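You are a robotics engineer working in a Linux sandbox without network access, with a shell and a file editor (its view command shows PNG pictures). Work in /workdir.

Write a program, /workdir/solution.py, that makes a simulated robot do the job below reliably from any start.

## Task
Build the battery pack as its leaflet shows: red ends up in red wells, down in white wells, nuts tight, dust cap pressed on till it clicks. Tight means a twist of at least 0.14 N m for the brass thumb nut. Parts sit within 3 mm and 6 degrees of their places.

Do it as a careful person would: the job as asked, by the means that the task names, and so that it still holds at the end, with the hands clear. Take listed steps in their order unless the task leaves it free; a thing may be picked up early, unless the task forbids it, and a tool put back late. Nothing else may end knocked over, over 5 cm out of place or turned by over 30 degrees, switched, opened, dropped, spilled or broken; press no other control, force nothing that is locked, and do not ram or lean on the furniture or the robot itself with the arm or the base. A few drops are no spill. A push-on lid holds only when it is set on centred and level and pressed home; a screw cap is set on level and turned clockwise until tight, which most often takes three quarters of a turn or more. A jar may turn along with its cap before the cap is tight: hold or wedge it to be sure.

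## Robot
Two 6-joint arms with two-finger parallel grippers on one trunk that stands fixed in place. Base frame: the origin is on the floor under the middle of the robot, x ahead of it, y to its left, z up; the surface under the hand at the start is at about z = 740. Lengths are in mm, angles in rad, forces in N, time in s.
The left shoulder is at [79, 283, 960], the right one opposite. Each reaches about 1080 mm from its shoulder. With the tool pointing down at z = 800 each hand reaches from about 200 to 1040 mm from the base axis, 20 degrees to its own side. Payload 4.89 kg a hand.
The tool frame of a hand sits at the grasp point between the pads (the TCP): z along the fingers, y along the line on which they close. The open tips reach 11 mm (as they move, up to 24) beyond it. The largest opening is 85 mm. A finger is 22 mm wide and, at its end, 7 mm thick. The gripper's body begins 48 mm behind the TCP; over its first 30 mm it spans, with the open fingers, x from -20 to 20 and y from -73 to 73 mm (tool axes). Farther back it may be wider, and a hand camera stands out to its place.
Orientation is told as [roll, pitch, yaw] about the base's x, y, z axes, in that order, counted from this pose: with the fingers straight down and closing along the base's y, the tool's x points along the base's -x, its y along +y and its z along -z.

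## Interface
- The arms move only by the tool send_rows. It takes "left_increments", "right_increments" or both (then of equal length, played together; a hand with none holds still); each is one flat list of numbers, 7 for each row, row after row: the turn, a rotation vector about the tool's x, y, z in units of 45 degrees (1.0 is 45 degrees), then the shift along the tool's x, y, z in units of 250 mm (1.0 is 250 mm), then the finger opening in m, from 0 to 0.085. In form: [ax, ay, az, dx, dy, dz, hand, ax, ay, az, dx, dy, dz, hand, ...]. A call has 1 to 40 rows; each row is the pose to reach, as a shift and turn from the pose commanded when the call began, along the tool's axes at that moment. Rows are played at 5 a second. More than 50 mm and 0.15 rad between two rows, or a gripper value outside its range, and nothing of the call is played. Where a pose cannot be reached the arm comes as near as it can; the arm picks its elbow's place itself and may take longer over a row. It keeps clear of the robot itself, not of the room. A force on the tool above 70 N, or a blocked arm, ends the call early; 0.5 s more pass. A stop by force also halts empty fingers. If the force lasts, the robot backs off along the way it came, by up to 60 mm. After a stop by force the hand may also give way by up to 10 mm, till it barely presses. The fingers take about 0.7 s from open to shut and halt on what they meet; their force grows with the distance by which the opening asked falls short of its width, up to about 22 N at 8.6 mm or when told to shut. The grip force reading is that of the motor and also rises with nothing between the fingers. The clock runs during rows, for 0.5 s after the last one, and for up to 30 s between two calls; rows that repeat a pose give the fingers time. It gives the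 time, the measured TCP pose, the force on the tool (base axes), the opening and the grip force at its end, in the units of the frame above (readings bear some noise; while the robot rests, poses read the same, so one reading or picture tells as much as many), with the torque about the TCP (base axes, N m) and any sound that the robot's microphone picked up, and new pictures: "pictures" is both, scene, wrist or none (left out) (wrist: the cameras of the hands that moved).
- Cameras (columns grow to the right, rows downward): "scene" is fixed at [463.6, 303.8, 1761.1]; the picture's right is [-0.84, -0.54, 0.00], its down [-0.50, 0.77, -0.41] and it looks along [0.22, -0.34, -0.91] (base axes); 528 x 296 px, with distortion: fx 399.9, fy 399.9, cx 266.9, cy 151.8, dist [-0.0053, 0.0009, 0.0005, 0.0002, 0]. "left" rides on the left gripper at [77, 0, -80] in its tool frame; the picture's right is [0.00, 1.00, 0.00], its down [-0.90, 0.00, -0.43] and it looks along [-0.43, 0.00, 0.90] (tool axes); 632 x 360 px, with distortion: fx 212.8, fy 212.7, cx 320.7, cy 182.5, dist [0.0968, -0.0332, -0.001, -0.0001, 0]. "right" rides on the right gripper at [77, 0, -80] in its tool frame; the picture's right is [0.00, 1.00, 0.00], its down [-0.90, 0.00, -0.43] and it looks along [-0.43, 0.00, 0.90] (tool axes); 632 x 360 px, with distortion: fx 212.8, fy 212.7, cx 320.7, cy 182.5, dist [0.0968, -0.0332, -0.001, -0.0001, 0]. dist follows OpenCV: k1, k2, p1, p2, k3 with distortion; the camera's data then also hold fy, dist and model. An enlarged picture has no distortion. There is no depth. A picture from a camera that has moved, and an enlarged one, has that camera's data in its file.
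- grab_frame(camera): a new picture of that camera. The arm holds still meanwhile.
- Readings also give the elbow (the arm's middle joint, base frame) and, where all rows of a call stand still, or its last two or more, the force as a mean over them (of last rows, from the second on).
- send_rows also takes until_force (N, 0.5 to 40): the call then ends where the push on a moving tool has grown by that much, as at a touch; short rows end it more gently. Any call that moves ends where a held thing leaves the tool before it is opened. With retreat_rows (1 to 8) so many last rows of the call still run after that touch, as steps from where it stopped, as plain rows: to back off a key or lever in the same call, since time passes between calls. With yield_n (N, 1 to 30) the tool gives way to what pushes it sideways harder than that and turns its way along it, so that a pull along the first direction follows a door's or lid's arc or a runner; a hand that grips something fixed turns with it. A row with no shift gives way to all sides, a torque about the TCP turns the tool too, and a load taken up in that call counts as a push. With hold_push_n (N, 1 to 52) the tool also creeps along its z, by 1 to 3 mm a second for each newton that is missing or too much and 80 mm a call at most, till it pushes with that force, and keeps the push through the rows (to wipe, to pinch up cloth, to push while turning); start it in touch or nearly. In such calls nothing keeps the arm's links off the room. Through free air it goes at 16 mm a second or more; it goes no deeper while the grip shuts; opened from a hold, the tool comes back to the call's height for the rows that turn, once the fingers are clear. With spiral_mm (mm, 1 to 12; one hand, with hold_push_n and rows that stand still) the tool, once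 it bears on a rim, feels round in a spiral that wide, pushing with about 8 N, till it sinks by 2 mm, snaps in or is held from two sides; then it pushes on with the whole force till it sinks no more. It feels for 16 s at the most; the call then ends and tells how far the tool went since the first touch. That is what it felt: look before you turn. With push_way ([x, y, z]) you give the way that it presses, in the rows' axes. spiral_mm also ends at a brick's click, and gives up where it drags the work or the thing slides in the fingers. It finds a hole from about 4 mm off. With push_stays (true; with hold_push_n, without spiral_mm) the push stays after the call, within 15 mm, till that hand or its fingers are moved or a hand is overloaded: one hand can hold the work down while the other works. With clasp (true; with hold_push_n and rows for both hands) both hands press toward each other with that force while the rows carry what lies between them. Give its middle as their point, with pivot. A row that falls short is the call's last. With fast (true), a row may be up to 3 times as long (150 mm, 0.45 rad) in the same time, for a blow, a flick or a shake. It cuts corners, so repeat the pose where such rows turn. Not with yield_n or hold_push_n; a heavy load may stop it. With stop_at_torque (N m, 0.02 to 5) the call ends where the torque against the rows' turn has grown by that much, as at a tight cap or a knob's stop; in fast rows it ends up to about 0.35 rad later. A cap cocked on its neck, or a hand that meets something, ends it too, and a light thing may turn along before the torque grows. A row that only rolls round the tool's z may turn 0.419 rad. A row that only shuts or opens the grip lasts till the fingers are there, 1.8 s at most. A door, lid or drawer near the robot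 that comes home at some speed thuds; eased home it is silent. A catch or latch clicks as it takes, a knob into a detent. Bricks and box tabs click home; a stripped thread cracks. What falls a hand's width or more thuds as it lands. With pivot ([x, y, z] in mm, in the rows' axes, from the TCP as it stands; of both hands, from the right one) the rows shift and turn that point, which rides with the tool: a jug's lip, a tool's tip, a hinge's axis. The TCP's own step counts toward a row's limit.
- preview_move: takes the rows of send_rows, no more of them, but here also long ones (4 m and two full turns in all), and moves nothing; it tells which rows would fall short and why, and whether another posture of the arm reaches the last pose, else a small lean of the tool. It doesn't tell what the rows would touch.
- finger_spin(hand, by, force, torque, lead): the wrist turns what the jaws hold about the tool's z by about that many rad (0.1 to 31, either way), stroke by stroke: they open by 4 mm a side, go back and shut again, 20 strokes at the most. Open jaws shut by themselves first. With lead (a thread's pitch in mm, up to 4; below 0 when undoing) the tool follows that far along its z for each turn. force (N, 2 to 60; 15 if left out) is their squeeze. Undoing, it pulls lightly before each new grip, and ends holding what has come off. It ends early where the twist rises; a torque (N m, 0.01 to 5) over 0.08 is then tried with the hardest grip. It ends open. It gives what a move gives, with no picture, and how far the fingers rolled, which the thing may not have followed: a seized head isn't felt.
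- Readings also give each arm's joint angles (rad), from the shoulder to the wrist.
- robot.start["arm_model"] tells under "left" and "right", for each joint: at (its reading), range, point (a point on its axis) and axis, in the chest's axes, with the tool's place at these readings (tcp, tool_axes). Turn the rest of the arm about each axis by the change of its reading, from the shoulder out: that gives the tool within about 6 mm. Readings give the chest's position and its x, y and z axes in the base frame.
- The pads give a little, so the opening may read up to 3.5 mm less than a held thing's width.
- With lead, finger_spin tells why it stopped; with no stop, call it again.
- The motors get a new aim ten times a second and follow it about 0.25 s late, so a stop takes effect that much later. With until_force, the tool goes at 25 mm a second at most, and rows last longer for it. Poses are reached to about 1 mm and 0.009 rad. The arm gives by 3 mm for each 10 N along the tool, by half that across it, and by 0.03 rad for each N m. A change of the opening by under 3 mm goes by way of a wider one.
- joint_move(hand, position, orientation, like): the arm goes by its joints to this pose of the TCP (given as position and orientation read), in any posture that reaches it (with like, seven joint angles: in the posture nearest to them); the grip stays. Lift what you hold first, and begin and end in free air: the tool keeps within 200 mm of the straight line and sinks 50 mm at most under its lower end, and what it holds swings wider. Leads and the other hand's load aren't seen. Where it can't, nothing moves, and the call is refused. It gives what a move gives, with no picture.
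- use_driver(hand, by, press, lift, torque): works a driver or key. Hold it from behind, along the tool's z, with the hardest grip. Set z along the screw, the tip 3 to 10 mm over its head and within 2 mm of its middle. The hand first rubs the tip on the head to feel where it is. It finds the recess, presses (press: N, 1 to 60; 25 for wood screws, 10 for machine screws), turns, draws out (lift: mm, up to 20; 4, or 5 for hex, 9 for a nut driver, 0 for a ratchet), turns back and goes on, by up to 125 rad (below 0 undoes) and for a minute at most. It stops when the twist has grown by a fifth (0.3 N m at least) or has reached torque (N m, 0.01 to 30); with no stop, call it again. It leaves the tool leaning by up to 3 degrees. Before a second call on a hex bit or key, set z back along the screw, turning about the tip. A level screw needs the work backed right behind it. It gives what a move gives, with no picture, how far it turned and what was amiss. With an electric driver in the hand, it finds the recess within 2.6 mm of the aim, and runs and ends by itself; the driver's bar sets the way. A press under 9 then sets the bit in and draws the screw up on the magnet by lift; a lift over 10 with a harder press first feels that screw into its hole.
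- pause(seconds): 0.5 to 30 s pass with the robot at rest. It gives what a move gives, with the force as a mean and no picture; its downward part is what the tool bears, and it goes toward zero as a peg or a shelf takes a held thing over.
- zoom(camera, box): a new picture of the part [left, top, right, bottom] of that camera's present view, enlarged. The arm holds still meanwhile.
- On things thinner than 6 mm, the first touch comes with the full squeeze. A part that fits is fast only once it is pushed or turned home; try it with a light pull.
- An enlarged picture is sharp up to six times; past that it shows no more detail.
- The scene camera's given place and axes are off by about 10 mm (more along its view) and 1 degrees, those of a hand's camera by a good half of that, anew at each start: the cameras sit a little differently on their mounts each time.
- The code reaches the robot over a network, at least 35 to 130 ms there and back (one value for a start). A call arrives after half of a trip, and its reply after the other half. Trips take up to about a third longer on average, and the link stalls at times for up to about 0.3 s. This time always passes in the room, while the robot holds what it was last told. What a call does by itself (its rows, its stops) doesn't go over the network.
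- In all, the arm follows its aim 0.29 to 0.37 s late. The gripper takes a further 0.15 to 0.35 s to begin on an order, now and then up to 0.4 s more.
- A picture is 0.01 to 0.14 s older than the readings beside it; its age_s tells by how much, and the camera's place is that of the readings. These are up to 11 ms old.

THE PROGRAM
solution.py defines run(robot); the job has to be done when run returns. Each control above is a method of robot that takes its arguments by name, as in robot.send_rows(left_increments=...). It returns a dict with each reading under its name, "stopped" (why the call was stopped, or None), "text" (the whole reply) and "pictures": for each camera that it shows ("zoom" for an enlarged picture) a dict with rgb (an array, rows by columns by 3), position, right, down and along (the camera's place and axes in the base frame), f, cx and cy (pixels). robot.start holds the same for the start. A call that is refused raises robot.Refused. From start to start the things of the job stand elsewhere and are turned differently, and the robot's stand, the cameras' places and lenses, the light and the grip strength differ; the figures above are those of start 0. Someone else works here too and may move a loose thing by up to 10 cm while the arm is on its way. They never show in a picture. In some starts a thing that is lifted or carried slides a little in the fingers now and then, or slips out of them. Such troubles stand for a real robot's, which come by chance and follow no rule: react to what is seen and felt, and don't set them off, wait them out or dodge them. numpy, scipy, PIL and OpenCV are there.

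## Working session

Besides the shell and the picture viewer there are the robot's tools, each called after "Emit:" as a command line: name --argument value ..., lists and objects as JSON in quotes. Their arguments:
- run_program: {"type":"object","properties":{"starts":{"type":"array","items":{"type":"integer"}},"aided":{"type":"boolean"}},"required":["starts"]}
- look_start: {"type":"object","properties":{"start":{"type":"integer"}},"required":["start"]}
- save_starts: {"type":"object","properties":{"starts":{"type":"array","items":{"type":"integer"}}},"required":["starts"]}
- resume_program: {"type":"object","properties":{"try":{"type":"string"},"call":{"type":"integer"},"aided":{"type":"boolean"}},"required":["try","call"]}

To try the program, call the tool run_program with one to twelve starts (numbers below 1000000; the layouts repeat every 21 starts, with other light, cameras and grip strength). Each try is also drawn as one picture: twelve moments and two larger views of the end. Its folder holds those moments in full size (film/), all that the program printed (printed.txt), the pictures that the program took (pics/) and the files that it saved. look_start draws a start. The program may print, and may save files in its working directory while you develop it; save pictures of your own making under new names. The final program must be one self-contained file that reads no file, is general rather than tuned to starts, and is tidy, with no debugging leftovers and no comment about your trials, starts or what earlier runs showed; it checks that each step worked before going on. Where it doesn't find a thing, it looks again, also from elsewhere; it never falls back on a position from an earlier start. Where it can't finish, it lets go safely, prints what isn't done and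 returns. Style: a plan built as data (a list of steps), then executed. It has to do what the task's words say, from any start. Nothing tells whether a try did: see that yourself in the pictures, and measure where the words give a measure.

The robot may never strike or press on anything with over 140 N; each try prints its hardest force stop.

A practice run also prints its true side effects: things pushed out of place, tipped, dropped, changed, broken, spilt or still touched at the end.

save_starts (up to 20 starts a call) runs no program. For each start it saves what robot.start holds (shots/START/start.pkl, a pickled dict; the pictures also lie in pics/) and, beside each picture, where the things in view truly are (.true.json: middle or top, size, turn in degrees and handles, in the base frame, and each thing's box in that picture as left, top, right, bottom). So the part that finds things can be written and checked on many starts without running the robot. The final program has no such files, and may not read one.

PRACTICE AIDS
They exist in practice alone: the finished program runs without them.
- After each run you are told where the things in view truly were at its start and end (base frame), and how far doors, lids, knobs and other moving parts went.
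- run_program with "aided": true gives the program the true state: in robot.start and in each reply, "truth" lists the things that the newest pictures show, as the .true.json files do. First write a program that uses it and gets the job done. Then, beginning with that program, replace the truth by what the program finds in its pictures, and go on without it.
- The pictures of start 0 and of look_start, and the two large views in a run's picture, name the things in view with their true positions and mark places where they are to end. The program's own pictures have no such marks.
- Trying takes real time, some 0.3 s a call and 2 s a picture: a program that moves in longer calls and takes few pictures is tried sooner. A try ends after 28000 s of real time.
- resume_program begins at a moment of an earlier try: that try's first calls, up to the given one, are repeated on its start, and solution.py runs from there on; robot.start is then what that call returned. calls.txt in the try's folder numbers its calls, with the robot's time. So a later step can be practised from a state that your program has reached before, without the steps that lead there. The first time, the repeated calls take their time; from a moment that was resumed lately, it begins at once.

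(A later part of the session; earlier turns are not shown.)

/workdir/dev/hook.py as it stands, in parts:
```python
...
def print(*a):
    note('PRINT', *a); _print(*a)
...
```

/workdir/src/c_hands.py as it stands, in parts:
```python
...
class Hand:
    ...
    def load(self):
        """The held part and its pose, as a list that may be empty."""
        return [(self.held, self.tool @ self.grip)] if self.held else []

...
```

```bash
cd /workdir && awk '/== monitor board/{f=1} f' runs/028_start37/log.txt | cut -c1-170 | head -230
```

```text
 561.2 c305 == monitor board
 561.2 c305 grasp left monitor board at [928. 290.] cost 4.7 yaw -1.34 lean 0 w 7 tilt 0.00 rise 0.0
 566.7 c308 #42 v69 part 0.78 sup 0.91/161 at [927.93 290.05 745.  ] d [0.06 0.06 5.  ] [-0.   -0.    1.63]
 570.8 c311 #43 v70 near 0.74 [-0.15 -0.01] sup 0.93/161 at [927.54 290.22 745.  ] d [0.27 0.33 0.  ] [-0.  -0.   0.1]
 575.3 c314 gap 6.9 [-0.4  0.  83.3] [-0.5  -0.34 83.3 ]
 595.4 c320 INJECT 84 [718.13 184.79 744.  ]
 598.6 c322 PRINT monitor board: injected
 647.8 c346 #44 v78 seek [762.83 185.76 761.  ] fill 1.06 tilt 1.60 sup 0.79/659 at [720.29 186.45 753.09] d [-42.54   0.69  -7.91] [88.16 50.45 75.91]
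 647.8 c346   truth [(752, 181, 753, 79, 91)]
 647.8 c346   found [751.78 180.83 752.26] 91.0 True
 647.8 c346 grasp right monitor board at [720.29 186.45] cost 206.8 yaw 2.96 lean 1.0 w 52 tilt 0.64 rise 5.4
 674.0 c354 #45 v80 near 0.95 [-0.02  0.16] sup 0.91/121 at [719.77 186.36 753.09] d [-0.17  0.05 -0.49] [ 0.02  0.06 -0.  ]
 679.2 c358 PRINT monitor board: the fingers met something beside the monitor board
 695.9 c364 #46 v81 case sup 0.88/341 at [765.88 113.19 740.  ] d [ 0.23 -0.08 -0.  ] [ 0.   -0.   -0.01]
 695.9 c364 draw case -48.0 -0.6 60 -40.756719970703124
 713.4 c369 drawn [-3.6  4.2 -0.4] 4.0
 721.6 c376 #47 v84 case sup 0.77/479 at [809.92  68.04 740.  ] d [  1.13 -12.41   0.  ] [ -0.01   0.   -15.18]
 721.6 c376 grasp left monitor board at [719.8 186.2] cost 120.6 yaw -1.75 lean 0 w 64 tilt 0.36 rise 0.0
 731.9 c382 #48 v86 near 0.75 [-0.21  0.06] sup 0.91/162 at [720.19 185.56 753.09] d [-0.52  0.21  0.5 ] [-0.03 -0.08  0.  ]
 737.2 c385 gap 64.1 [ -0.53 -32.    15.61] [ -0.49 -31.54  15.95]
 753.9 c390 aside [510.01 -81.47] 0.37177711500737587 1.4550068531106861
 814.1 c419 #49 v94 seek [546.01 -51.47 745.  ] fill 0.79 tilt 1.57 sup 0.89/764 at [508.44 -81.23 743.06] d [-37.58 -29.76  -1.94] [ 29.9  109.93 110.58]
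 814.1 c419   truth [(524, -53, 743, 150, 90)]
 814.1 c419   found [524.58 -53.6  743.23] 90.0 True
 814.1 c419 grasp left monitor board at [508.44 -81.23] cost 62.3 yaw -2.10 lean -1.0 w 52 tilt 0.57 rise 3.7
 838.5 c427 #50 v96 near 0.85 [ 0.09 -0.  ] sup 0.90/199 at [508.31 -81.2  743.06] d [ 0.12 -0.   -0.04] [0.   0.33 0.  ]
 844.5 c430 gap 52.1 [-27.13   0.    44.31] [-27.19  -0.23  44.52]
 864.5 c435 aside [476.  21.] 0.14574134063025213 0.0
 917.9 c462 #51 v104 seek [476.  22. 772.] fill 0.24 tilt 0.00 sup 0.79/799 at [475.97  20.52 740.56] d [ -0.03  -1.48 -31.44] [ 0.17  0.12 60.17]
 917.9 c462   truth [(476, 21, 772, -120, 0)]
 917.9 c462   found [476.07  20.47 772.  ] 0.0 False
 917.9 c462 grasp left monitor board at [476.07  20.47] cost 1.6 yaw -2.09 lean 0 w 7 tilt 0.00 rise 0.0
 941.6 c469 #52 v106 near 0.89 [-0.17 -0.11] sup 0.90/161 at [475.67  20.55 740.  ] d [-0.13  0.39 -0.  ] [-0.   -0.   -0.43]
 946.2 c472 gap 6.7 [-0.75  0.   83.5 ] [-0.75  0.64 83.6 ]
 953.4 c475 STOP stopped in row 12 (left hand): the held thing left the tool; the commanded pose is now the measured one
 953.4 c475 SOUND heard thud
 953.4 c475 DROP monitor board [649.34  42.82 861.9 ] 0.0 stopped in row 12 (left hand): the held thing left the tool; the commanded pose is now the measured one
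 955.0 c476 PRINT monitor board: the monitor board slipped out of the fingers
1004.4 c500 #53 v114 seek [709.34  48.82 745.  ] fill 0.98 tilt 1.57 sup 0.81/689 at [664.71  41.25 743.54] d [-44.63  -7.57  -1.46] [68.89 69.66 69.37]
1004.4 c500   truth [(696, 42, 743, -90, 90)]
1004.4 c500   found [696.71  41.45 743.55] 90.0 True
1004.4 c500 grasp right monitor board at [664.71  41.25] cost 103.0 yaw -3.14 lean 1.0 w 52 tilt 0.57 rise 3.6
1031.7 c508 #54 v116 near 0.96 [-0.04  0.26] sup 0.98/124 at [663.8   41.21 743.54] d [-0.03  0.   -0.91] [ 0.   -0.13 -0.  ]
1037.5 c511 gap 52.0 [-23.91  -0.    10.43] [-23.94   0.64  10.65]
1062.0 c517 aside [499.99 -65.15] -0.3719951704132427 1.0463495093183997
1116.3 c544 #55 v124 seek [481.99 -95.15 745.  ] fill 0.63 tilt 1.55 sup 0.80/767 at [501.16 -64.32 742.79] d [19.17 30.83 -2.21] [ 80.14 -46.1  -46.71]
1116.3 c544   truth [(473, -80, 743, 120, 90)]
1116.3 c544   found [473.53 -80.46 743.31] 89.0 True
1116.3 c544 grasp right monitor board at [501.16 -64.32] cost 101.9 yaw 0.53 lean 1.0 w 52 tilt 0.59 rise 3.9
1133.2 c550 #56 v126 near 0.98 [-0.03 -0.05] sup 0.94/140 at [501.68 -63.56 742.79] d [-0.4   0.01 -0.83] [0.   0.02 0.  ]
1139.0 c553 gap 52.1 [-24.25  -0.     8.76] [-24.29   1.58   9.23]
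1149.4 c557 STOP stopped in row 8 (right hand): the held thing left the tool; the commanded pose is now the measured one
1149.4 c557 DROP monitor board [499.88 -64.49 768.73] 0.0 stopped in row 8 (right hand): the held thing left the tool; the commanded pose is now the measured one
1151.2 c558 PRINT monitor board: the monitor board slipped out of the fingers
1201.6 c583 #57 v134 seek [442.88 -82.49 745.  ] fill 0.61 tilt 1.52 sup 0.74/770 at [490.36 -68.51 742.01] d [47.47 13.98 -2.99] [ 78.66 -45.09 -47.39]
1201.6 c583   truth [(463, -84, 743, 120, 90)]
1201.6 c583   found [462.75 -84.62 743.51] 87.0 True
1201.6 c583 grasp right monitor board at [490.36 -68.51] cost 102.7 yaw 0.53 lean 1.0 w 52 tilt 0.62 rise 4.1
1218.3 c589 #58 v136 near 0.62 [ 0.13 -0.24] sup 0.71/161 at [489.83 -68.86 742.01] d [ 0.04 -0.03  0.63] [ 0.   -0.23 -0.01]
1224.0 c592 gap 51.8 [-25.06  -0.     9.26] [-25.14  -0.57   9.44]
1238.9 c597 aside [499.95 -65.17] -1.3467648212667882 1.0436675359786496
1293.1 c624 #59 v144 seek [481.95 -95.17 745.  ] fill 0.63 tilt 1.57 sup 0.75/766 at [501.8  -64.89 743.16] d [19.85 30.28 -1.84] [ 80.74 -46.93 -46.78]
1293.1 c624   truth [(474, -80, 743, 120, 90)]
1293.1 c624   found [474.03 -80.79 743.2 ] 90.0 True
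1293.1 c624 grasp right monitor board at [501.8  -64.89] cost 101.6 yaw 0.52 lean 1.0 w 52 tilt 0.57 rise 3.8
1308.8 c630 #60 v146 near 0.96 [ 0.17 -0.06] sup 0.94/146 at [502.45 -64.26 743.16] d [-0.22  0.   -0.88] [ 0.    0.01 -0.  ]
1314.7 c633 gap 51.9 [-26.55  -0.    10.63] [-26.65   0.18  10.8 ]
1329.7 c638 aside [499.95 -65.17] -1.203734908932006 1.0436768819587634
1383.7 c665 #61 v154 seek [484.95 -95.17 745.  ] fill 0.64 tilt 1.56 sup 0.71/767 at [500.72 -66.32 743.06] d [15.76 28.85 -1.94] [ 80.02 -47.13 -46.83]
1383.7 c665   truth [(473, -82, 743, 120, 90)]
1383.7 c665   found [472.88 -82.1  743.37] 89.0 True
1383.7 c665 grasp right monitor board at [500.72 -66.32] cost 102.3 yaw 0.52 lean 1.0 w 52 tilt 0.58 rise 4.0
1399.9 c671 #62 v156 near 0.65 [0.66 0.32] sup 0.92/161 at [501.41 -65.81 743.06] d [-0.1   0.01 -0.85] [-0. -0. -0.]
1405.8 c674 gap 52.0 [-26.2   -0.     9.05] [-26.2   -0.09   9.29]
1420.4 c679 aside [499.93 -65.18] -0.7590097513126466 1.0421564953002567
1473.1 c705 #63 v164 seek [454.93 -80.18 753.  ] fill 0.48 tilt 1.55 sup 0.83/770 at [501.33 -64.73 742.7 ] d [ 46.4   15.46 -10.3 ] [-51.5  -89.61  91.12]
1473.1 c705   truth [(473, -80, 743, 120, 90)]
1473.1 c705   found [473.58 -80.65 743.36] 89.0 True
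1473.1 c705 grasp right monitor board at [501.33 -64.73] cost 102.6 yaw 0.52 lean 1.0 w 52 tilt 0.59 rise 4.1
1489.6 c711 #64 v166 near 0.99 [ 0.05 -0.02] sup 0.98/129 at [502.15 -64.02 742.7 ] d [ 0.21 -0.02 -1.06] [ 0.   -0.03  0.  ]
1495.5 c714 gap 52.2 [-25.41  -0.     8.46] [-25.39   0.62   8.48]
1510.2 c719 aside [499.93 -65.18] -1.6955740157104628 1.0422184636230631
1564.3 c746 #65 v174 seek [481.93 -95.18 745.  ] fill 0.65 tilt 1.57 sup 0.74/765 at [501.38 -66.48 743.38] d [19.45 28.71 -1.62] [ 81.23 -46.21 -46.1 ]
1564.3 c746   truth [(474, -82, 743, 121, 90)]
1564.3 c746   found [473.88 -82.84 743.33] 90.0 True
1564.3 c746 grasp right monitor board at [501.38 -66.48] cost 100.7 yaw 0.54 lean 1.0 w 52 tilt 0.57 rise 3.6
1580.4 c752 #66 v176 near 0.95 [0.15 0.24] sup 0.91/147 at [502.05 -65.54 743.38] d [-0.46 -0.   -1.06] [-0.    0.02 -0.  ]
1586.1 c755 gap 52.1 [-25.05  -0.     8.41] [-25.01  -0.39   8.59]
1601.1 c760 aside [499.95 -65.17] -1.166148044711008 1.0434086024730922
1653.9 c786 #67 v184 seek [454.95 -80.17 753.  ] fill 0.62 tilt 1.55 sup 0.86/771 at [500.09 -65.79 742.56] d [ 45.14  14.39 -10.44] [ 80.46 -45.81 -47.51]
1653.9 c786   truth [(472, -81, 743, 120, 90)]
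1653.9 c786   found [472.38 -81.79 743.07] 89.0 True
1653.9 c786 grasp right monitor board at [500.09 -65.79] cost 104.1 yaw 0.52 lean 1.0 w 52 tilt 0.59 rise 4.5
1670.3 c792 #68 v186 near 0.92 [ 0.08 -0.14] sup 0.96/141 at [500.74 -65.37 742.56] d [-0.03  0.01 -0.77] [0.   0.01 0.  ]
1676.1 c795 gap 52.0 [-26.09  -0.     9.84] [-26.08   0.09   9.97]
1691.0 c800 aside [499.93 -65.19] -1.5341347642695382 1.0418290702703228
1743.6 c826 #69 v194 seek [481.93 -95.19 745.  ] fill 0.61 tilt 1.53 sup 0.74/771 at [501.38 -66.13 741.37] d [19.46 29.05 -3.63] [ 78.18 -46.44 -47.04]
1743.6 c826   truth [(473, -81, 743, 120, 90)]
1743.6 c826   found [473.57 -81.9  742.71] 88.0 True
1743.6 c826 grasp right monitor board at [501.38 -66.13] cost 107.6 yaw 0.52 lean 1.0 w 52 tilt 0.61 rise 5.4
1760.0 c832 #70 v196 near 0.86 [-0.04  0.05] sup 0.94/155 at [501.82 -65.32 741.37] d [-0.49  0.04 -0.78] [0.01 0.57 0.02]
1765.9 c835 gap 51.8 [-26.31  -0.    10.8 ] [-26.31  -0.31  11.04]
1780.9 c840 aside [499.9 -65.2] -2.0618311930256823 1.0399972500903956
1835.0 c867 #71 v204 seek [481.9 -95.2 745. ] fill 0.53 tilt 1.56 sup 0.80/767 at [501.58 -64.68 742.6 ] d [19.68 30.52 -2.4 ] [-51.96 -90.26  91.83]
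1835.0 c867   truth [(474, -80, 743, 121, 90)]
1835.0 c867   found [474.01 -80.92 743.04] 89.0 True
1835.0 c867 grasp right monitor board at [501.58 -64.68] cost 103.4 yaw 0.53 lean 1.0 w 52 tilt 0.58 rise 4.3
1851.4 c873 #72 v206 near 0.98 [ 0.1 -0. ] sup 0.95/142 at [502.11 -63.96 742.6 ] d [ 0.35 -0.01 -0.82] [-0.   -0.04  0.  ]
1857.2 c876 gap 52.1 [-27.24  -0.     8.39] [-27.14  -0.14   8.58]
1872.1 c881 aside [499.9 -40.2] -1.5057976500382892 1.0400629888220088
1875.7 c883 PRINT monitor board: no monitor board could be taken up
1926.4 c908 #73 v214 seek [454.9 -55.2 753. ] fill 0.63 tilt 1.51 sup 0.79/769 at [499.88 -40.53 741.33] d [ 44.98  14.67 -11.67] [ 77.41 -45.48 -47.44]
1926.4 c908   truth [(472, -56, 743, 120, 90)]
1926.4 c908   found [472.16 -56.39 743.31] 86.0 True
1926.4 c908 grasp right monitor board at [499.88 -40.53] cost 105.6 yaw 0.52 lean 1.0 w 52 tilt 0.63 rise 4.8
1942.8 c914 #74 v216 near 0.91 [-0.07 -0.05] sup 0.87/124 at [500.55 -39.31 741.33] d [-0.73  0.08 -1.18] [0.01 0.93 0.06]
1948.5 c917 gap 52.1 [-28.26  -0.     8.73] [-28.2   -0.04   8.92]
1963.1 c922 aside [499.94 -40.18] -2.963642952456098 1.0429347504971713
2017.2 c949 #75 v224 seek [454.94 -55.18 753.  ] fill 0.63 tilt 1.53 sup 0.79/771 at [500.72 -41.23 741.9 ] d [ 45.78  13.95 -11.1 ] [ 79.01 -45.44 -47.86]
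2017.2 c949   truth [(473, -57, 743, 120, 90)]
2017.2 c949   found [472.98 -57.12 743.2 ] 88.0 True
2017.2 c949 grasp right monitor board at [500.72 -41.23] cost 104.2 yaw 0.52 lean 1.0 w 52 tilt 0.61 rise 4.5
2034.3 c955 #76 v226 near 0.94 [ 0.   -0.05] sup 0.93/124 at [501.5  -40.28 741.9 ] d [-0.44  0.04 -1.14] [-0.    0.3   0.01]
2040.0 c958 gap 52.0 [-26.49  -0.     9.  ] [-26.45  -0.27   9.55]
2054.8 c963 aside [499.95 -65.18] -2.0035027600964668 1.0432681074447898
2109.0 c990 #77 v234 seek [454.95 -80.18 753.  ] fill 0.59 tilt 1.52 sup 0.78/770 at [501.26 -63.98 741.95] d [ 46.32  16.19 -11.05] [ 78.13 -46.28 -47.93]
2109.0 c990   truth [(473, -79, 743, 119, 90)]
2109.0 c990   found [473.33 -79.53 743.43] 87.0 True
2109.0 c990 grasp right monitor board at [501.26 -63.98] cost 103.6 yaw 0.51 lean 1.0 w 52 tilt 0.62 rise 4.4
2125.2 c996 #78 v236 near 0.90 [-0.03 -0.05] sup 0.81/149 at [501.99 -63.1  741.95] d [-0.42  0.05 -1.06] [0.   0.45 0.02]
2130.9 c999 gap 51.8 [-24.79  -0.     9.31] [-25.48   0.38  10.17]
2145.9 c1004 aside [499.93 -65.18] -1.3350824939723225 1.042499682472858
2200.1 c1031 #79 v244 seek [454.93 -80.18 753.  ] fill 0.60 tilt 1.53 sup 0.82/770 at [500.24 -65.85 741.83] d [ 45.3   14.33 -11.17] [ 78.84 -45.45 -47.81]
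2200.1 c1031   truth [(472, -81, 743, 120, 90)]
2200.1 c1031   found [472.5  -81.74 743.2 ] 88.0 True
2200.1 c1031 grasp right monitor board at [500.24 -65.85] cost 104.1 yaw 0.52 lean 1.0 w 52 tilt 0.61 rise 4.5
2216.5 c1037 #80 v246 near 0.87 [-0.1   0.01] sup 0.83/148 at [500.81 -65.15 741.83] d [-0.32  0.03 -0.84] [-0.    0.46  0.02]
2222.2 c1040 gap 52.1 [-25.92  -0.     9.33] [-26.02  -0.69   9.39]
2237.1 c1045 aside [499.93 -65.18] -2.3506174552040875 1.04205015212314
2290.0 c1071 #81 v254 seek [454.93 -80.18 745.  ] fill 0.62 tilt 1.54 sup 0.79/769 at [501.73 -65.72 741.91] d [46.8  14.47 -3.09] [ 79.11 -45.78 -47.57]
2290.0 c1071   truth [(474, -81, 743, 120, 90)]
2290.0 c1071   found [473.98 -81.61 743.05] 88.0 True
2290.0 c1071 grasp right monitor board at [501.73 -65.72] cost 103.9 yaw 0.52 lean 1.0 w 52 tilt 0.61 rise 4.4
2307.0 c1077 #82 v256 near 0.87 [ 0.26 -0.05] sup 0.88/155 at [502.41 -65.06 741.91] d [-0.23  0.03 -0.92] [-0.    0.18  0.01]
2312.8 c1080 gap 51.8 [-24.8   -0.    10.18] [-24.87   0.38  10.24]
2327.7 c1085 aside [499.92 -65.19] -2.1421083917668966 1.0412155294386234
2381.8 c1112 #83 v264 seek [481.92 -95.19 745.  ] fill 0.61 tilt 1.54 sup 0.77/769 at [501.84 -65.23 741.99] d [19.93 29.96 -3.01] [ 78.88 -46.3  -47.57]
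2381.8 c1112   truth [(474, -80, 743, 120, 90)]
2381.8 c1112   found [473.99 -80.95 743.1 ] 88.0 True
2381.8 c1112 grasp right monitor board at [501.84 -65.23] cost 104.0 yaw 0.51 lean 1.0 w 52 tilt 0.61 rise 4.5
2398.9 c1118 #84 v266 near 0.66 [0.62 0.05] sup 0.98/124 at [502.61 -64.63 741.99] d [-0.15  0.03 -0.96] [0.   0.32 0.01]
2404.9 c1121 gap 51.8 [-25.95  -0.     9.23] [-25.92  -0.73   9.5 ]
2419.8 c1126 aside [499.87 -65.22] -1.9367074751778546 1.0382053117566366
2473.1 c1152 #85 v274 seek [481.87 -95.22 745.  ] fill 0.58 tilt 1.53 sup 0.72/806 at [503.01 -64.18 741.62] d [21.14 31.04 -3.38] [ 79.18 -44.91 -47.09]
2473.1 c1152   truth [(475, -80, 743, 121, 90)]
2473.1 c1152   found [475.51 -80.48 742.92] 88.0 True
2473.1 c1152 grasp right monitor board at [503.01 -64.18] cost 105.0 yaw 0.53 lean 1.0 w 52 tilt 0.61 rise 4.7
2490.3 c1158 #86 v276 near 0.85 [-0.07 -0.07] sup 0.92/158 at [503.13 -63.61 741.62] d [-0.43  0.01 -0.39] [-0.    0.13  0.01]
2496.0 c1161 gap 52.0 [-26.8   -0.     9.65] [-26.51  -0.52   9.23]
2511.3 c1166 aside [499.92 -65.19] -3.1899119507079376 1.0413265489134216
2567.3 c1193 #87 v284 seek [478.92 -95.19 745.  ] fill 0.59 tilt 1.55 sup 0.78/769 at [502.21 -65.51 742.71] d [23.29 29.68 -2.29] [ 79.48 -47.41 -47.49]
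2567.3 c1193   truth [(474, -80, 743, 119, 90)]
2567.3 c1193   found [474.19 -80.96 743.24] 89.0 True
2567.3 c1193 grasp right monitor board at [502.21 -65.51] cost 103.1 yaw 0.50 lean 1.0 w 52 tilt 0.59 rise 4.2
2585.6 c1199 #88 v286 near 0.92 [ 0.19 -0.31] sup 0.94/134 at [502.91 -64.97 742.71] d [-0.14  0.02 -0.88] [0.  0.2 0. ]
2591.4 c1202 gap 51.9 [-24.34  -0.     9.65] [-24.34   0.66   9.89]
2606.6 c1207 aside [499.89 -65.21] -1.2964949601829403 1.0392219290799627
2610.4 c1209 PRINT monitor board: no monitor board could be taken up
2660.0 c1233 #89 v294 seek [454.89 -80.21 753.  ] fill 0.61 tilt 1.55 sup 0.77/771 at [500.87 -65.49 742.56] d [ 45.98  14.72 -10.44] [ 79.91 -46.45 -48.04]
2660.0 c1233   truth [(473, -80, 743, 119, 90)]
2660.0 c1233   found [472.95 -81.1  743.2 ] 89.0 True
2660.0 c1233 grasp right monitor board at [500.87 -65.49] cost 103.3 yaw 0.51 lean 1.0 w 52 tilt 0.59 rise 4.3
2678.7 c1239 #90 v296 near 0.76 [ 0.33 -0.26] sup 0.96/137 at [501.73 -64.81 742.56] d [-0.17  0.02 -1.08] [0. 0. 0.]
2684.6 c1242 gap 51.9 [-26.17  -0.    10.28] [-26.11   0.08  10.44]
2699.6 c1247 aside [499.94 -65.18] -1.6119641050981954 1.0428656794153475
2754.0 c1274 #91 v304 seek [481.94 -95.18 745.  ] fill 0.48 tilt 1.52 sup 0.76/805 at [501.73 -65.   741.12] d [19.79 30.18 -3.88] [-51.94 -87.18  92.55]
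2754.0 c1274   truth [(473, -80, 743, 120, 90)]
2754.0 c1274   found [473.82 -80.55 742.81] 87.0 True
2754.0 c1274 grasp right monitor board at [501.73 -65.  ] cost 107.2 yaw 0.51 lean 1.0 w 52 tilt 0.62 rise 5.2
2772.7 c1280 #92 v306 near 0.93 [0.09 0.05] sup 0.92/153 at [501.96 -63.8  741.12] d [ 0.94 -0.05 -0.78] [-0.01 -0.64  0.03]
2778.4 c1283 gap 52.0 [-26.42  -0.     9.34] [-26.57   0.76   9.74]
2793.8 c1288 aside [499.89 -65.21] -2.4953558754862115 1.0392527874632704
2848.0 c1315 #93 v314 seek [481.89 -95.21 745.  ] fill 0.61 tilt 1.54 sup 0.74/769 at [502.47 -64.98 742.2 ] d [20.58 30.23 -2.8 ] [ 78.86 -46.35 -47.67]
2848.0 c1315   truth [(474, -80, 743, 120, 90)]
2848.0 c1315   found [474.59 -80.64 743.32] 88.0 True
2848.0 c1315 grasp right monitor board at [502.47 -64.98] cost 103.1 yaw 0.51 lean 1.0 w 52 tilt 0.61 rise 4.2
2866.2 c1321 #94 v316 near 0.97 [0.21 0.12] sup 0.98/125 at [503.23 -64.03 742.2 ] d [-0.45  0.04 -1.12] [0.   0.15 0.01]
2872.2 c1324 gap 51.9 [-25.66  -0.     9.19] [-25.72   0.14   9.4 ]
2887.4 c1329 aside [499.96 -65.17] -1.9606141300746458 1.044053235296496
2940.4 c1355 #95 v324 seek [481.96 -95.17 745.  ] fill 0.64 tilt 1.58 sup 0.75/765 at [501.6  -64.82 743.62] d [19.64 30.35 -1.38] [ 81.86 -46.41 -46.03]
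2940.4 c1355   truth [(474, -80, 743, 121, 90)]
2940.4 c1355   found [474.1  -81.18 743.23] 91.0 True
2940.4 c1355 grasp right monitor board at [501.6  -64.82] cost 100.8 yaw 0.54 lean 1.0 w 52 tilt 0.56 rise 3.6
2958.3 c1361 #96 v326 near 0.93 [ 0.13 -0.12] sup 0.97/143 at [502.11 -64.24 743.62] d [-0.24 -0.01 -0.74] [ 0.   -0.13  0.  ]
2964.3 c1364 gap 51.9 [-25.56  -0.     7.59] [-25.78  -0.72   7.93]
2979.4 c1369 aside [500.   -65.14] -0.5494134812869333 1.0471931640975778
3032.5 c1395 #97 v334 seek [455.   -80.14 753.  ] fill 0.55 tilt 1.51 sup 0.83/769 at [501.05 -64.43 741.35] d [ 46.05  15.71 -11.65] [ 77.5  -45.94 -47.58]
3032.5 c1395   truth [(473, -80, 743, 120, 90)]
3032.5 c1395   found [473.22 -80.12 743.17] 87.0 True
3032.5 c1395 grasp right monitor board at [501.05 -64.43] cost 106.0 yaw 0.51 lean 1.0 w 52 tilt 0.63 rise 5.0
3051.3 c1401 #98 v336 near 0.87 [0.23 0.13] sup 0.83/140 at [501.71 -63.23 741.35] d [-0.72  0.08 -1.17] [0.01 0.94 0.05]
3057.2 c1404 gap 52.1 [-25.7   -0.     9.14] [-25.63  -0.28   9.43]
3068.1 c1408 STOP stopped in row 8 (right hand): the held thing left the tool; the commanded pose is now the measured one
3068.1 c1408 DROP monitor board [499.93 -66.41 768.34] 0.0 stopped in row 8 (right hand): the held thing left the tool; the commanded pose is now the measured one
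3070.1 c1409 PRINT monitor board: the monitor board slipped out of the fingers
3118.1 c1432 #99 v344 seek [448.93 -81.41 745.  ] fill 0.64 tilt 1.54 sup 0.76/769 at [495.96 -67.74 742.3 ] d [47.03 13.67 -2.7 ] [ 79.41 -45.48 -47.45]
3118.1 c1432   truth [(468, -83, 743, 120, 90)]
3118.1 c1432   found [468.29 -83.78 743.37] 88.0 True
3118.1 c1432 grasp right monitor board at [495.96 -67.74] cost 103.0 yaw 0.53 lean 1.0 w 52 tilt 0.60 rise 4.2
3136.4 c1438 #100 v346 near 0.91 [-0.   -0.17] sup 0.98/124 at [496.71 -67.21 742.3 ] d [-0.08  0.03 -0.92] [-0.    0.04  0.  ]
3142.2 c1441 gap 52.0 [-25.94  -0.     9.66] [-25.87   0.28  10.09]
3157.1 c1446 aside [499.93 -65.18] -1.5173841598196987 1.0422617643841887
3211.2 c1473 #101 v354 seek [481.93 -95.18 745.  ] fill 0.63 tilt 1.58 sup 0.76/767 at [500.38 -65.46 743.06] d [18.44 29.72 -1.94] [ 81.29 -47.16 -46.38]
3211.2 c1473   truth [(472, -81, 743, 120, 90)]
3211.2 c1473   found [472.66 -81.46 742.75] 91.0 True
3211.2 c1473 grasp right monitor board at [500.38 -65.46] cost 103.0 yaw 0.52 lean 1.0 w 52 tilt 0.56 rise 4.2
3228.9 c1479 #102 v356 near 0.93 [-0.13  0.28] sup 0.83/161 at [500.39 -64.66 743.06] d [-0.69 -0.   -0.41] [ 0.    0.27 -0.  ]
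3234.7 c1482 gap 51.6 [-25.69  -0.     9.48] [-26.19   0.61   9.  ]
3249.6 c1487 aside [499.96 -65.17] -1.0054177749238988 1.0443880624242814
3303.8 c1514 #103 v364 seek [481.96 -95.17 745.  ] fill 0.63 tilt 1.56 sup 0.80/766 at [500.34 -64.95 742.8 ] d [18.38 30.21 -2.2 ] [ 80.51 -46.58 -47.79]
3303.8 c1514   truth [(472, -80, 743, 119, 90)]
3303.8 c1514   found [472.45 -80.65 743.11] 89.0 True
3303.8 c1514 grasp right monitor board at [500.34 -64.95] cost 103.3 yaw 0.51 lean 1.0 w 52 tilt 0.58 rise 4.3
3322.2 c1520 #104 v366 near 0.74 [ 0.5 -0.3] sup 0.98/125 at [501.28 -64.37 742.8 ] d [-0.05  0.01 -1.1 ] [ 0.   -0.16 -0.  ]
3328.0 c1523 gap 51.9 [-26.1   -0.     9.39] [-26.04  -0.09   9.54]
3343.1 c1528 aside [499.96 -65.17] -1.1513679517727269 1.0440606188097554
3397.4 c1555 #105 v374 seek [481.96 -95.17 745.  ] fill 0.61 tilt 1.55 sup 0.77/767 at [503.39 -64.8  742.59] d [21.43 30.37 -2.41] [ 80.   -46.   -46.34]
3397.4 c1555   truth [(475, -81, 743, 121, 90)]
3397.4 c1555   found [475.83 -81.06 743.17] 89.0 True
3397.4 c1555 grasp right monitor board at [503.39 -64.8 ] cost 103.1 yaw 0.53 lean 1.0 w 52 tilt 0.59 rise 4.2
```

```bash
cd /workdir && cat > dev/u1.py <<'E'
import pickle,sys,glob,numpy as np
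for run in sys.argv[1:]:
    V=pickle.load(open(f'runs/{run}/views.pkl','rb'))
    print(run)
    last=None
    for i,v in enumerate(V):
        T=v['truth'] or []
        case=[t for t in T if t['name'][-3:]=='ase']
        nuts=[t for t in T if t['name'][-3:]=='nut' and t['centre'][2]>800]
        if case: cy=case[0]['yaw']
        if nuts:
            s=[(np.round(t['centre']).astype(int).tolist(), round((t['yaw']-cy)%360)) for t in nuts]
            if s!=last: print('  ',i,'c',v['call'],v['held'],cy,s)
            last=s
E
python3 dev/u1.py 028_start35 028_start31 028_start36 028_start38 028_start40 027_start35 026_start35 026_start31
```

```text
028_start35
   158 c 736 NUT -103.0 [([668, 2, 866], 144)]
   160 c 749 None -103.0 [([667, 2, 837], 12)]
   164 c 764 NUT -103.0 [([667, 2, 837], 12), ([689, 96, 868], 278)]
   166 c 787 None -104.0 [([666, 3, 837], 12), ([689, 96, 837], 143)]
   169 c 804 None -104.0 [([666, 3, 837], 12), ([689, 96, 837], 229)]
   170 c 815 None -104.0 [([666, 3, 837], 215), ([689, 96, 837], 230)]
   171 c 827 None -104.0 [([667, 3, 837], 172), ([691, 96, 837], 230)]
   172 c 839 None -105.0 [([667, 3, 837], 172), ([691, 95, 837], 228)]
   173 c 853 None -105.0 [([667, 2, 837], 173), ([692, 95, 837], 228)]
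   177 c 881 None -105.0 [([668, 2, 837], 173), ([692, 95, 837], 228)]
   180 c 905 None -105.0 [([667, 2, 837], 171), ([692, 95, 837], 227)]
028_start31
   131 c 574 NUT -61.0 [([720, 141, 867], 193)]
   133 c 587 None -60.0 [([720, 142, 837], 60)]
   137 c 602 NUT -60.0 [([720, 142, 837], 60), ([767, 57, 866], 146)]
   139 c 615 None -61.0 [([719, 141, 837], 61), ([766, 57, 837], 15)]
   142 c 632 None -61.0 [([719, 141, 837], 61), ([766, 57, 837], 154)]
   143 c 643 None -61.0 [([719, 141, 837], 242), ([766, 57, 837], 153)]
   144 c 654 None -61.0 [([721, 141, 837], 186), ([767, 57, 837], 153)]
   146 c 668 None -62.0 [([722, 141, 837], 132), ([767, 56, 837], 153)]
   148 c 683 None -63.0 [([724, 141, 837], 105), ([767, 56, 837], 153)]
   149 c 694 None -63.0 [([724, 141, 837], 105), ([768, 56, 837], 153)]
   150 c 708 None -63.0 [([725, 141, 837], 98), ([768, 55, 837], 152)]
   157 c 754 None -64.0 [([725, 141, 837], 97), ([767, 55, 837], 153)]
028_start36
   190 c 882 NUT 130.0 [([797, 49, 868], 344)]
   192 c 895 None 129.0 [([799, 50, 837], 211)]
   196 c 910 NUT 129.0 [([799, 50, 837], 211), ([859, -24, 867], 211)]
   198 c 923 None 129.0 [([799, 50, 837], 211), ([859, -25, 837], 76)]
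   201 c 940 None 129.0 [([799, 49, 837], 212), ([860, -26, 837], 150)]
   202 c 951 None 129.0 [([799, 49, 837], 44), ([859, -26, 837], 150)]
   203 c 962 None 129.0 [([800, 49, 837], 348), ([860, -26, 837], 150)]
   205 c 977 None 128.0 [([801, 48, 837], 323), ([861, -27, 837], 150)]
   207 c 1003 None 128.0 [([802, 48, 837], 314), ([861, -27, 837], 150)]
   213 c 1044 None 128.0 [([802, 48, 837], 314), ([861, -28, 837], 150)]
   216 c 1071 None 126.0 [([802, 50, 837], 313), ([858, -28, 837], 150)]
028_start38
   126 c 574 NUT 99.0 [([424, 144, 868], 88)]
   128 c 587 None 99.0 [([422, 145, 837], 313)]
   132 c 602 NUT 99.0 [([422, 145, 837], 313), ([436, 48, 868], 156)]
   134 c 618 None 98.0 [([422, 144, 837], 313), ([436, 49, 837], 27)]
   137 c 635 None 99.0 [([423, 143, 837], 312), ([437, 48, 837], 101)]
   138 c 646 None 99.0 [([423, 144, 837], 141), ([437, 49, 837], 101)]
   139 c 657 None 98.0 [([424, 143, 837], 86), ([437, 48, 837], 102)]
   141 c 672 None 98.0 [([425, 143, 837], 83), ([438, 48, 837], 101)]
   143 c 698 None 97.0 [([427, 142, 837], 57), ([438, 47, 837], 101)]
   150 c 754 None 94.0 [([429, 143, 837], 44), ([435, 47, 837], 102)]
028_start40
   132 c 651 NUT -75.0 [([537, 240, 866], 225)]
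   134 c 668 None -74.0 [([533, 240, 837], 90)]
   138 c 683 NUT -74.0 [([533, 240, 837], 90), ([558, 146, 867], 255)]
   140 c 696 None -74.0 [([533, 239, 837], 90), ([558, 146, 837], 120)]
   143 c 713 None -75.0 [([533, 239, 837], 91), ([558, 146, 837], 275)]
   144 c 724 None -75.0 [([533, 239, 837], 251), ([558, 146, 837], 275)]
   145 c 735 None -76.0 [([534, 239, 837], 195), ([558, 146, 837], 276)]
   147 c 750 None -76.0 [([535, 239, 837], 139), ([558, 146, 837], 275)]
   148 c 762 None -76.0 [([536, 239, 837], 139), ([558, 146, 837], 275)]
   149 c 776 None -77.0 [([537, 239, 837], 122), ([558, 146, 837], 275)]
   165 c 852 None -77.0 [([537, 239, 837], 122), ([559, 146, 837], 275)]
   168 c 884 None -78.0 [([537, 239, 837], 110), ([557, 145, 837], 276)]
027_start35
   23 c 85 NUT 71.0 [([595, 171, 868], 323)]
   25 c 106 None -16.0 [([597, 174, 837], 274)]
   30 c 122 NUT -16.0 [([597, 174, 837], 274), ([504, 200, 867], 189)]
   32 c 135 None -28.0 [([589, 160, 837], 274), ([504, 205, 837], 69)]
   35 c 152 None -31.0 [([585, 155, 837], 274), ([503, 205, 837], 200)]
   36 c 162 None -109.0 [([585, 155, 837], 335), ([617, 246, 837], 200)]
   39 c 176 None -110.0 [([586, 155, 837], 324), ([618, 245, 837], 201)]
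   40 c 188 None -110.0 [([586, 155, 837], 323), ([619, 245, 837], 188)]
026_start35
   23 c 85 NUT 71.0 [([596, 172, 866], 324)]
026_start31
   23 c 84 NUT -102.0 [([795, 73, 867], 238)]
```

```bash
cd /workdir && grep -h "real" runs/028_*/log.txt; for f in runs/011_start*/log.txt; do echo "-- $f"; awk '/== thumb nut 1/{f=1} f' $f | grep -i "truth\|twirl\|spin\|PRINT\|==" | cut -c1-260 | head -24; done 2>/dev/null | head -120
```

```text
1789.8 c771 real 2132 cpu 54
2037.1 c922 real 2461 cpu 73
2411.0 c1093 real 2771 cpu 116
3819.4 c1738 real 3376 cpu 380
1743.0 c781 real 2048 cpu 51
1940.0 c911 real 2217 cpu 68
-- runs/011_start0/log.txt
 745.6 c415 == thumb nut 1
 844.7 c437 spin 18.675 None ['chest axes: [[1.0, 0.0, 0.0], [0.0, 1.0, 0.0], [0.0, 0.0, 1.0]]', 'fingers rolled: 18.675', 'strokes: 7'] [593.7   5.8 859.1]
 906.4 c438 spin 15.708 None ['chest axes: [[1.0, 0.0, 0.0], [0.0, 1.0, 0.0], [0.0, 0.0, 1.0]]', 'fingers rolled: 15.708', 'strokes: 6'] [593.4   5.8 858.1]
 978.9 c439 spin 9.896 it turns too hard, or the strokes slip, at about 0.17 N m ['fingers rolled: 9.896', 'strokes: 8', 'stopped: it turns too hard, or the strokes slip, at about 0.17 N m'] [593.6   5.8 857.1]
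1037.6 c488 PRINT thumb nut 1: the case is not where it was
1160.0 c577 PRINT thumb nut 1: the thumb nut does not go in
1304.5 c675 PRINT thumb nut 1: the thumb nut does not go in
1439.3 c771 PRINT thumb nut 1: the thumb nut does not go in
1573.4 c867 PRINT thumb nut 1: the thumb nut does not go in
-- runs/011_start1/log.txt
-- runs/011_start2/log.txt
-- runs/011_start3/log.txt
1108.8 c628 == thumb nut 1
1219.9 c658 spin 18.675 None ['chest axes: [[1.0, 0.0, 0.0], [0.0, 1.0, 0.0], [0.0, 0.0, 1.0]]', 'fingers rolled: 18.675', 'strokes: 7'] [653.1  91.7 861.2]
1281.4 c659 spin 15.708 None ['chest axes: [[1.0, 0.0, 0.0], [0.0, 1.0, 0.0], [0.0, 0.0, 1.0]]', 'fingers rolled: 15.708', 'strokes: 6'] [652.6  92.1 859.6]
1331.0 c660 spin 7.33 it turns too hard, or the strokes slip, at about 0.18 N m ['fingers rolled: 7.33', 'strokes: 5', 'stopped: it turns too hard, or the strokes slip, at about 0.18 N m'] [652.6  92.5 858.9]
1393.0 c708 == thumb nut 2
1532.8 c751 spin 17.977 None ['chest axes: [[1.0, 0.0, 0.0], [0.0, 1.0, 0.0], [0.0, 0.0, 1.0]]', 'fingers rolled: 17.977', 'strokes: 7'] [655.2  -4.4 863.3]
1594.1 c752 spin 15.708 None ['chest axes: [[1.0, 0.0, 0.0], [0.0, 1.0, 0.0], [0.0, 0.0, 1.0]]', 'fingers rolled: 15.708', 'strokes: 6'] [655.6  -4.5 862.4]
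1655.3 c753 spin 15.708 None ['chest axes: [[1.0, 0.0, 0.0], [0.0, 1.0, 0.0], [0.0, 0.0, 1.0]]', 'fingers rolled: 15.708', 'strokes: 6'] [655.1  -4.9 862.8]
1716.6 c754 spin 15.708 None ['chest axes: [[1.0, 0.0, 0.0], [0.0, 1.0, 0.0], [0.0, 0.0, 1.0]]', 'fingers rolled: 15.708', 'strokes: 6'] [654.8  -5.4 862.4]
1778.0 c755 spin 15.708 None ['chest axes: [[1.0, 0.0, 0.0], [0.0, 1.0, 0.0], [0.0, 0.0, 1.0]]', 'fingers rolled: 15.708', 'strokes: 6'] [655.1  -5.2 863.6]
1842.7 c804 == dust cap
-- runs/011_start4/log.txt
 706.7 c407 == thumb nut 1
 805.8 c432 spin 17.977 None ['chest axes: [[1.0, 0.0, 0.0], [0.0, 1.0, 0.0], [0.0, 0.0, 1.0]]', 'fingers rolled: 17.977', 'strokes: 7'] [669.3  29.7 861.3]
 866.6 c433 spin 15.708 None ['chest axes: [[1.0, 0.0, 0.0], [0.0, 1.0, 0.0], [0.0, 0.0, 1.0]]', 'fingers rolled: 15.708', 'strokes: 6'] [668.6  28.9 860. ]
 923.8 c434 spin 9.111 the twist at the wrist rose to the torque asked for ['fingers rolled: 9.111', 'strokes: 6', 'stopped: the twist at the wrist rose to the torque asked for'] [668.5  28.9 860.5]
 980.3 c482 == thumb nut 2
1083.8 c506 spin 18.675 None ['chest axes: [[1.0, 0.0, 0.0], [0.0, 1.0, 0.0], [0.0, 0.0, 1.0]]', 'fingers rolled: 18.675', 'strokes: 7'] [764.9  27.5 865. ]
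1145.2 c507 spin 15.708 None ['chest axes: [[1.0, 0.0, 0.0], [0.0, 1.0, 0.0], [0.0, 0.0, 1.0]]', 'fingers rolled: 15.708', 'strokes: 6'] [766.2  27.  870.8]
1173.4 c508 spin 3.142 the grip shut on nothing ['fingers rolled: 3.142', 'strokes: 2', 'stopped: the grip shut on nothing'] [768.9  24.8 875.4]
1225.2 c557 PRINT thumb nut 2: the case is not where it was
1225.2 c557 PRINT thumb nut 2: no hand reaches the thumb nut
1225.2 c557 PRINT thumb nut 2: no hand reaches the thumb nut
1225.2 c557 PRINT thumb nut 2: no hand reaches the thumb nut
1225.2 c557 PRINT thumb nut 2: no hand reaches the thumb nut
-- runs/011_start5/log.txt
-- runs/011_start6/log.txt
 704.1 c386 == thumb nut 1
 821.2 c420 spin 17.977 None ['chest axes: [[1.0, 0.0, 0.0], [0.0, 1.0, 0.0], [0.0, 0.0, 1.0]]', 'fingers rolled: 17.977', 'strokes: 7'] [667.5  63.1 861.5]
 885.6 c421 spin 15.708 None ['chest axes: [[1.0, 0.0, 0.0], [0.0, 1.0, 0.0], [0.0, 0.0, 1.0]]', 'fingers rolled: 15.708', 'strokes: 6'] [667.6  63.6 860.5]
 943.1 c422 spin 6.702 the twist at the wrist rose to the torque asked for ['fingers rolled: 6.702', 'strokes: 6', 'stopped: the twist at the wrist rose to the torque asked for'] [667.2  63.6 860.5]
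1002.2 c470 == thumb nut 2
1102.2 c492 spin 17.977 None ['chest axes: [[1.0, 0.0, 0.0], [0.0, 1.0, 0.0], [0.0, 0.0, 1.0]]', 'fingers rolled: 17.977', 'strokes: 7'] [741.2   2.9 862.8]
1165.0 c493 spin 15.708 None ['chest axes: [[1.0, 0.0, 0.0], [0.0, 1.0, 0.0], [0.0, 0.0, 1.0]]', 'fingers rolled: 15.708', 'strokes: 6'] [741.1   3.5 862.5]
1228.2 c494 spin 15.708 None ['chest axes: [[1.0, 0.0, 0.0], [0.0, 1.0, 0.0], [0.0, 0.0, 1.0]]', 'fingers rolled: 15.708', 'strokes: 6'] [740.7   2.7 863. ]
1292.3 c495 spin 15.708 None ['chest axes: [[1.0, 0.0, 0.0], [0.0, 1.0, 0.0], [0.0, 0.0, 1.0]]', 'fingers rolled: 15.708', 'strokes: 6'] [740.9   3.  863. ]
1355.1 c496 spin 15.708 None ['chest axes: [[1.0, 0.0, 0.0], [0.0, 1.0, 0.0], [0.0, 0.0, 1.0]]', 'fingers rolled: 15.708', 'strokes: 6'] [741.7   2.9 863.2]
1420.1 c545 == dust cap
-- runs/011_start7/log.txt
 765.1 c418 == thumb nut 1
 865.9 c440 spin 17.977 None ['chest axes: [[1.0, 0.0, 0.0], [0.0, 1.0, 0.0], [0.0, 0.0, 1.0]]', 'fingers rolled: 17.977', 'strokes: 7'] [446.1  98.5 862.1]
 928.9 c441 spin 15.708 None ['chest axes: [[1.0, 0.0, 0.0], [0.0, 1.0, 0.0], [0.0, 0.0, 1.0]]', 'fingers rolled: 15.708', 'strokes: 6'] [445.7  98.  860.9]
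 980.1 c442 spin 8.378 the twist at the wrist rose to the torque asked for ['fingers rolled: 8.378', 'strokes: 5', 'stopped: the twist at the wrist rose to the torque asked for'] [445.7  99.4 860.9]
1038.1 c490 == thumb nut 2
1134.6 c512 spin 18.151 None ['chest axes: [[1.0, 0.0, 0.0], [0.0, 1.0, 0.0], [0.0, 0.0, 1.0]]', 'fingers rolled: 18.151', 'strokes: 7'] [484.5  10.2 863. ]
1197.3 c513 spin 15.708 None ['chest axes: [[1.0, 0.0, 0.0], [0.0, 1.0, 0.0], [0.0, 0.0, 1.0]]', 'fingers rolled: 15.708', 'strokes: 6'] [483.7  10.5 863. ]
1260.4 c514 spin 15.708 None ['chest axes: [[1.0, 0.0, 0.0], [0.0, 1.0, 0.0], [0.0, 0.0, 1.0]]', 'fingers rolled: 15.708', 'strokes: 6'] [484.5  11.4 867.3]
1312.8 c515 spin 9.425 the grip shut on nothing ['fingers rolled: 9.425', 'strokes: 4', 'stopped: the grip shut on nothing'] [485.4   9.9 874.3]
1365.9 c564 PRINT thumb nut 2: the case is not where it was
1477.5 c637 PRINT thumb nut 2: no thumb nut could be taken up
1577.5 c705 PRINT thumb nut 2: no thumb nut could be taken up
1677.6 c773 PRINT thumb nut 2: no thumb nut could be taken up
1777.1 c841 PRINT thumb nut 2: no thumb nut could be taken up
-- runs/011_start8/log.txt
-- runs/011_start9/log.txt
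```

```bash
cd /workdir && cat src/c_hands.py; cat dev/only.py dev/mode.py
```

```text
# ---------------------------------------------------------------- moving

class Link:
    """The robot and its latest readings."""

    def __init__(self, robot):
        self.robot = robot
        self.reading = dict(robot.start)
        self.sounds = []

    def do(self, control, **arguments):
        try:
            reply = getattr(self.robot, control)(**arguments)
        except self.robot.Refused as refusal:
            raise Trouble(f'{control} was refused: {refusal}') from refusal
        self.reading.update(reply)
        self.sounds.append(str(reply.get('heard', '')))
        return reply


def swing_of(tool):
    """The shortest turn that takes straight down to the direction of the fingers."""
    axis = np.cross([0, 0, -1], tool[:3, 2]) + 1e-9 * tool[:3, 1]
    return axis * np.arctan2(np.linalg.norm(axis), -tool[2, 2]) / np.linalg.norm(axis)


class Hand:
    """One arm with its gripper and its camera."""

    OPEN = 85.0

    def __init__(self, link, name):
        self.link, self.name = link, name
        self.side = 1 if name == 'left' else -1
        first_joint = link.reading['arm_model'][name]['point'][0]
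        self.base = np.add(link.reading['chest position'], first_joint)
        self.camera = Camera(link.reading['pictures'][name])
        self.rest = tool_pose((450, 440 * self.side, 1060))
        self.aim = self.tool        # the commanded pose, from which rows count
        self.opening = self.OPEN
        self.held = None            # the part in the fingers
        self.grip = np.eye(4)       # its pose in the tool frame

    def read(self, what):
        return np.array(self.link.reading[f'{self.name}_{what}'], float)

    @property
    def tool(self):
        turn = Rotation.from_euler('xyz', self.read('orientation')).as_rotvec()
        return pose(self.read('position'), turn) @ DOWN

    @property
    def gap(self):
        return float(self.read('finger_gap'))

    @property
    def load(self):
        """The held part and its pose, as a list that may be empty."""
        return [(self.held, self.tool @ self.grip)] if self.held else []

    def bearing(self, tool):
        """The direction of the upright plane in which the arm folds."""
        x, y, _ = carry(tool, (0, 0, -242)) - self.base
        return np.arctan2(y, x) + self.side * np.arcsin(min(1, 134 / np.hypot(x, y)))

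    def awkwardness(self, tool):
        """How far the wrist is rolled from its middle."""
        return abs(wrap(yaw_of(tool) - self.bearing(tool)))

    def posture(self, tool):
        """Points along the forearm and wrist for this tool pose, or None if it is out of reach."""
        bearing, along, back = self.bearing(tool), tool[:3, 2], tool[:3, 0]
        across = np.array([np.sin(bearing), -np.cos(bearing), 0])
        axis = np.cross(across, along)
        if np.linalg.norm(axis) < 0.25:
            return None
        axis /= np.linalg.norm(axis)
        wrist = carry(tool, (0, 0, -242))
        joint = wrist - 100 * axis - 134 * self.side * across
        stretch = np.linalg.norm(joint - self.base)
        roll = np.arctan2(np.cross(axis, back) @ along, -axis @ back)
        if not 220 < stretch < 812 or abs(roll) > 2.92:
            return None
        lift = np.arccos((425 ** 2 + stretch ** 2 - 392 ** 2) / (2 * 425 * stretch))
        elbow = self.base + carry(pose(turn=across * lift), joint - self.base) * 425 / stretch
        return np.array([wrist, wrist - 100 * axis, joint, *np.linspace(joint, elbow, 5)[1:]])

    def reaches(self, *tools):
        return all(self.posture(tool) is not None for tool in tools)

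    def within_reach(self, tool):
        """The pose, drawn toward the shoulder as far as it takes to reach it, if that helps."""
        inward = (self.base - tool[:3, 3]) * [1, 1, 0]
        nearer = (pose(share * inward) @ tool for share in np.arange(0, 0.5, 0.01))
        return next(filter(self.reaches, nearer), tool)

    def line(self, start, goal, shares):
        """Poses on the straight way, turning in the sense that the wrist allows."""
        ends = []
        for tool in (start, goal):
            swing, bearing = swing_of(tool), self.bearing(tool)
            yaw = bearing + wrap(yaw_of(pose(turn=-swing) @ tool) - bearing)
            ends.append(np.r_[tool[:3, 3], swing, yaw])
        steps = [ends[0] + share * (ends[1] - ends[0]) for share in shares]
        return [pose(step[:3], step[3:6]) @ spin(step[6]) @ DOWN for step in steps]

    def play(self, poses, **options):
        """Sends one row for each pose and tells why the call was stopped, if it was."""
        rows = []
        for target in poses:
            step = inverse(self.aim) @ target
            rows += [*turn_of(step) / (np.pi / 4), *step[:3, 3] / 250, self.opening / 1000]
        options[f'{self.name}_increments'] = [float(value) for value in rows]
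        gap = self.gap
        stopped = self.link.do('send_rows', pictures='none', **options)['stopped']
        self.follow(poses[-1], stopped)
        if self.held and not self.opening and (self.gap < 3 or 'left the tool' in (stopped or '')):
            note('DROP', self.held.name, (self.tool @ self.grip)[:3, 3], self.gap, stopped)
            dropped, self.held = Dropped(*self.load[0]), None
            self.set_fingers(gap + 8)
            raise dropped
        return stopped

    def follow(self, goal, stopped):
        """Keeps track of the commanded pose, which the measured one follows with some play."""
        miss = inverse(goal) @ self.tool
        if stopped:
            self.aim = self.tool
        elif np.linalg.norm(self.read('contact_force')) > 4:
            self.aim = goal
        elif np.linalg.norm(miss[:3, 3]) > 2.5 or np.linalg.norm(turn_of(miss)) > 0.02:
            self.aim = self.tool
        else:
            self.aim = goal @ pose(0.1 * miss[:3, 3], 0.1 * turn_of(miss))

    def move(self, goal, pace=1.0, opening=None):
        """Goes through free air, easing in and out."""
        if opening is not None:
            self.opening = opening
        probe = self.line(self.aim, goal, np.linspace(0, 1, 9))
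        steps = [inverse(a) @ b for a, b in zip(probe, probe[1:])]
        length = 8 * max(max(np.linalg.norm(s[:3, 3]) / 44, np.linalg.norm(turn_of(s)) / 0.135)
                         for s in steps)
        count = int(np.ceil(1.5 * length / pace)) + 1
        if count > 38:
            self.move(probe[4], pace)
            return self.move(goal, pace)
        time = np.arange(1, count + 1) / count
        stopped = self.play(self.line(self.aim, goal, [*time ** 2 * (3 - 2 * time), 1]))
        if stopped and 'left the tool' in stopped:      # the finger tips had only touched it
            stopped = self.play(self.line(self.aim, goal, [*time, 1]))
        if stopped:
            raise Trouble(f'the {self.name} hand was stopped: {stopped}')

    def feel(self, goal, force, step=2.0):
        """Goes slowly till the push has grown by force, and tells whether it met something."""
        count = int(np.clip(np.ceil(np.linalg.norm((goal - self.aim)[:3, 3]) / step), 1, 40))
        shares = np.arange(1, count + 1) / count
        return bool(self.play(self.line(self.aim, goal, shares), until_force=force))

    def push(self):
        """The force on the resting tool."""
        self.link.do('pause', seconds=0.5)
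        return self.read('mean force')

    def set_fingers(self, opening):
        self.opening = float(np.clip(opening, 0, self.OPEN))
        self.play([self.aim] * 2)

    def twirl(self, angle, torque):
        """Spins what is between the fingers down its thread; tells how far, and if it stopped."""
        reply = self.link.do('finger_spin', hand=self.name, by=float(angle), force=15,
                             torque=torque, lead=PITCH)
        self.aim, self.opening = self.tool, self.gap
        note('spin', angle, torque, reply['fingers rolled'], reply['stopped'], self.tool[:3, 3])
        return reply['fingers rolled'], reply['stopped']

    def view(self, box):
        reply = self.link.do('zoom', camera=self.name, box=[int(v) for v in box])
        return View(reply['pictures']['zoom'], self.camera, self.tool, round(self.gap))

    def look(self, points):
        """An enlarged picture that holds these points."""
        return self.view(self.camera.box_round(carry(inverse(self.tool), points)))
_make_plan = make_plan
def make_plan(reds):
    bench = _S['bench']
    raised = [p for p in bench.loose if p.shape is SLEEVE and p.pose[2, 3] > 745]
    if len(raised) == 2: bench.loose.remove(raised[1])
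    return [s for s in _make_plan(reds) if s.shape is SLEEVE]


def _plain(robot):
    bench = Bench(robot)
    plan = prepare(bench)
    if not globals().get('FULL'): plan = [s for s in plan if s.shape is NUT]
    print('undone', [s.text for s in itertools.dropwhile(lambda step: carry_out(bench, step), plan)])
    stand_clear(bench)
def _run(robot):
    x = [t for t in robot.start['truth'] if t['name'][-3:] == 'ase'][0]['centre'][0]
    (_plain if round(x) in (581, 785, 790) else _boxed)(robot)
ATTEMPTS = 4
```

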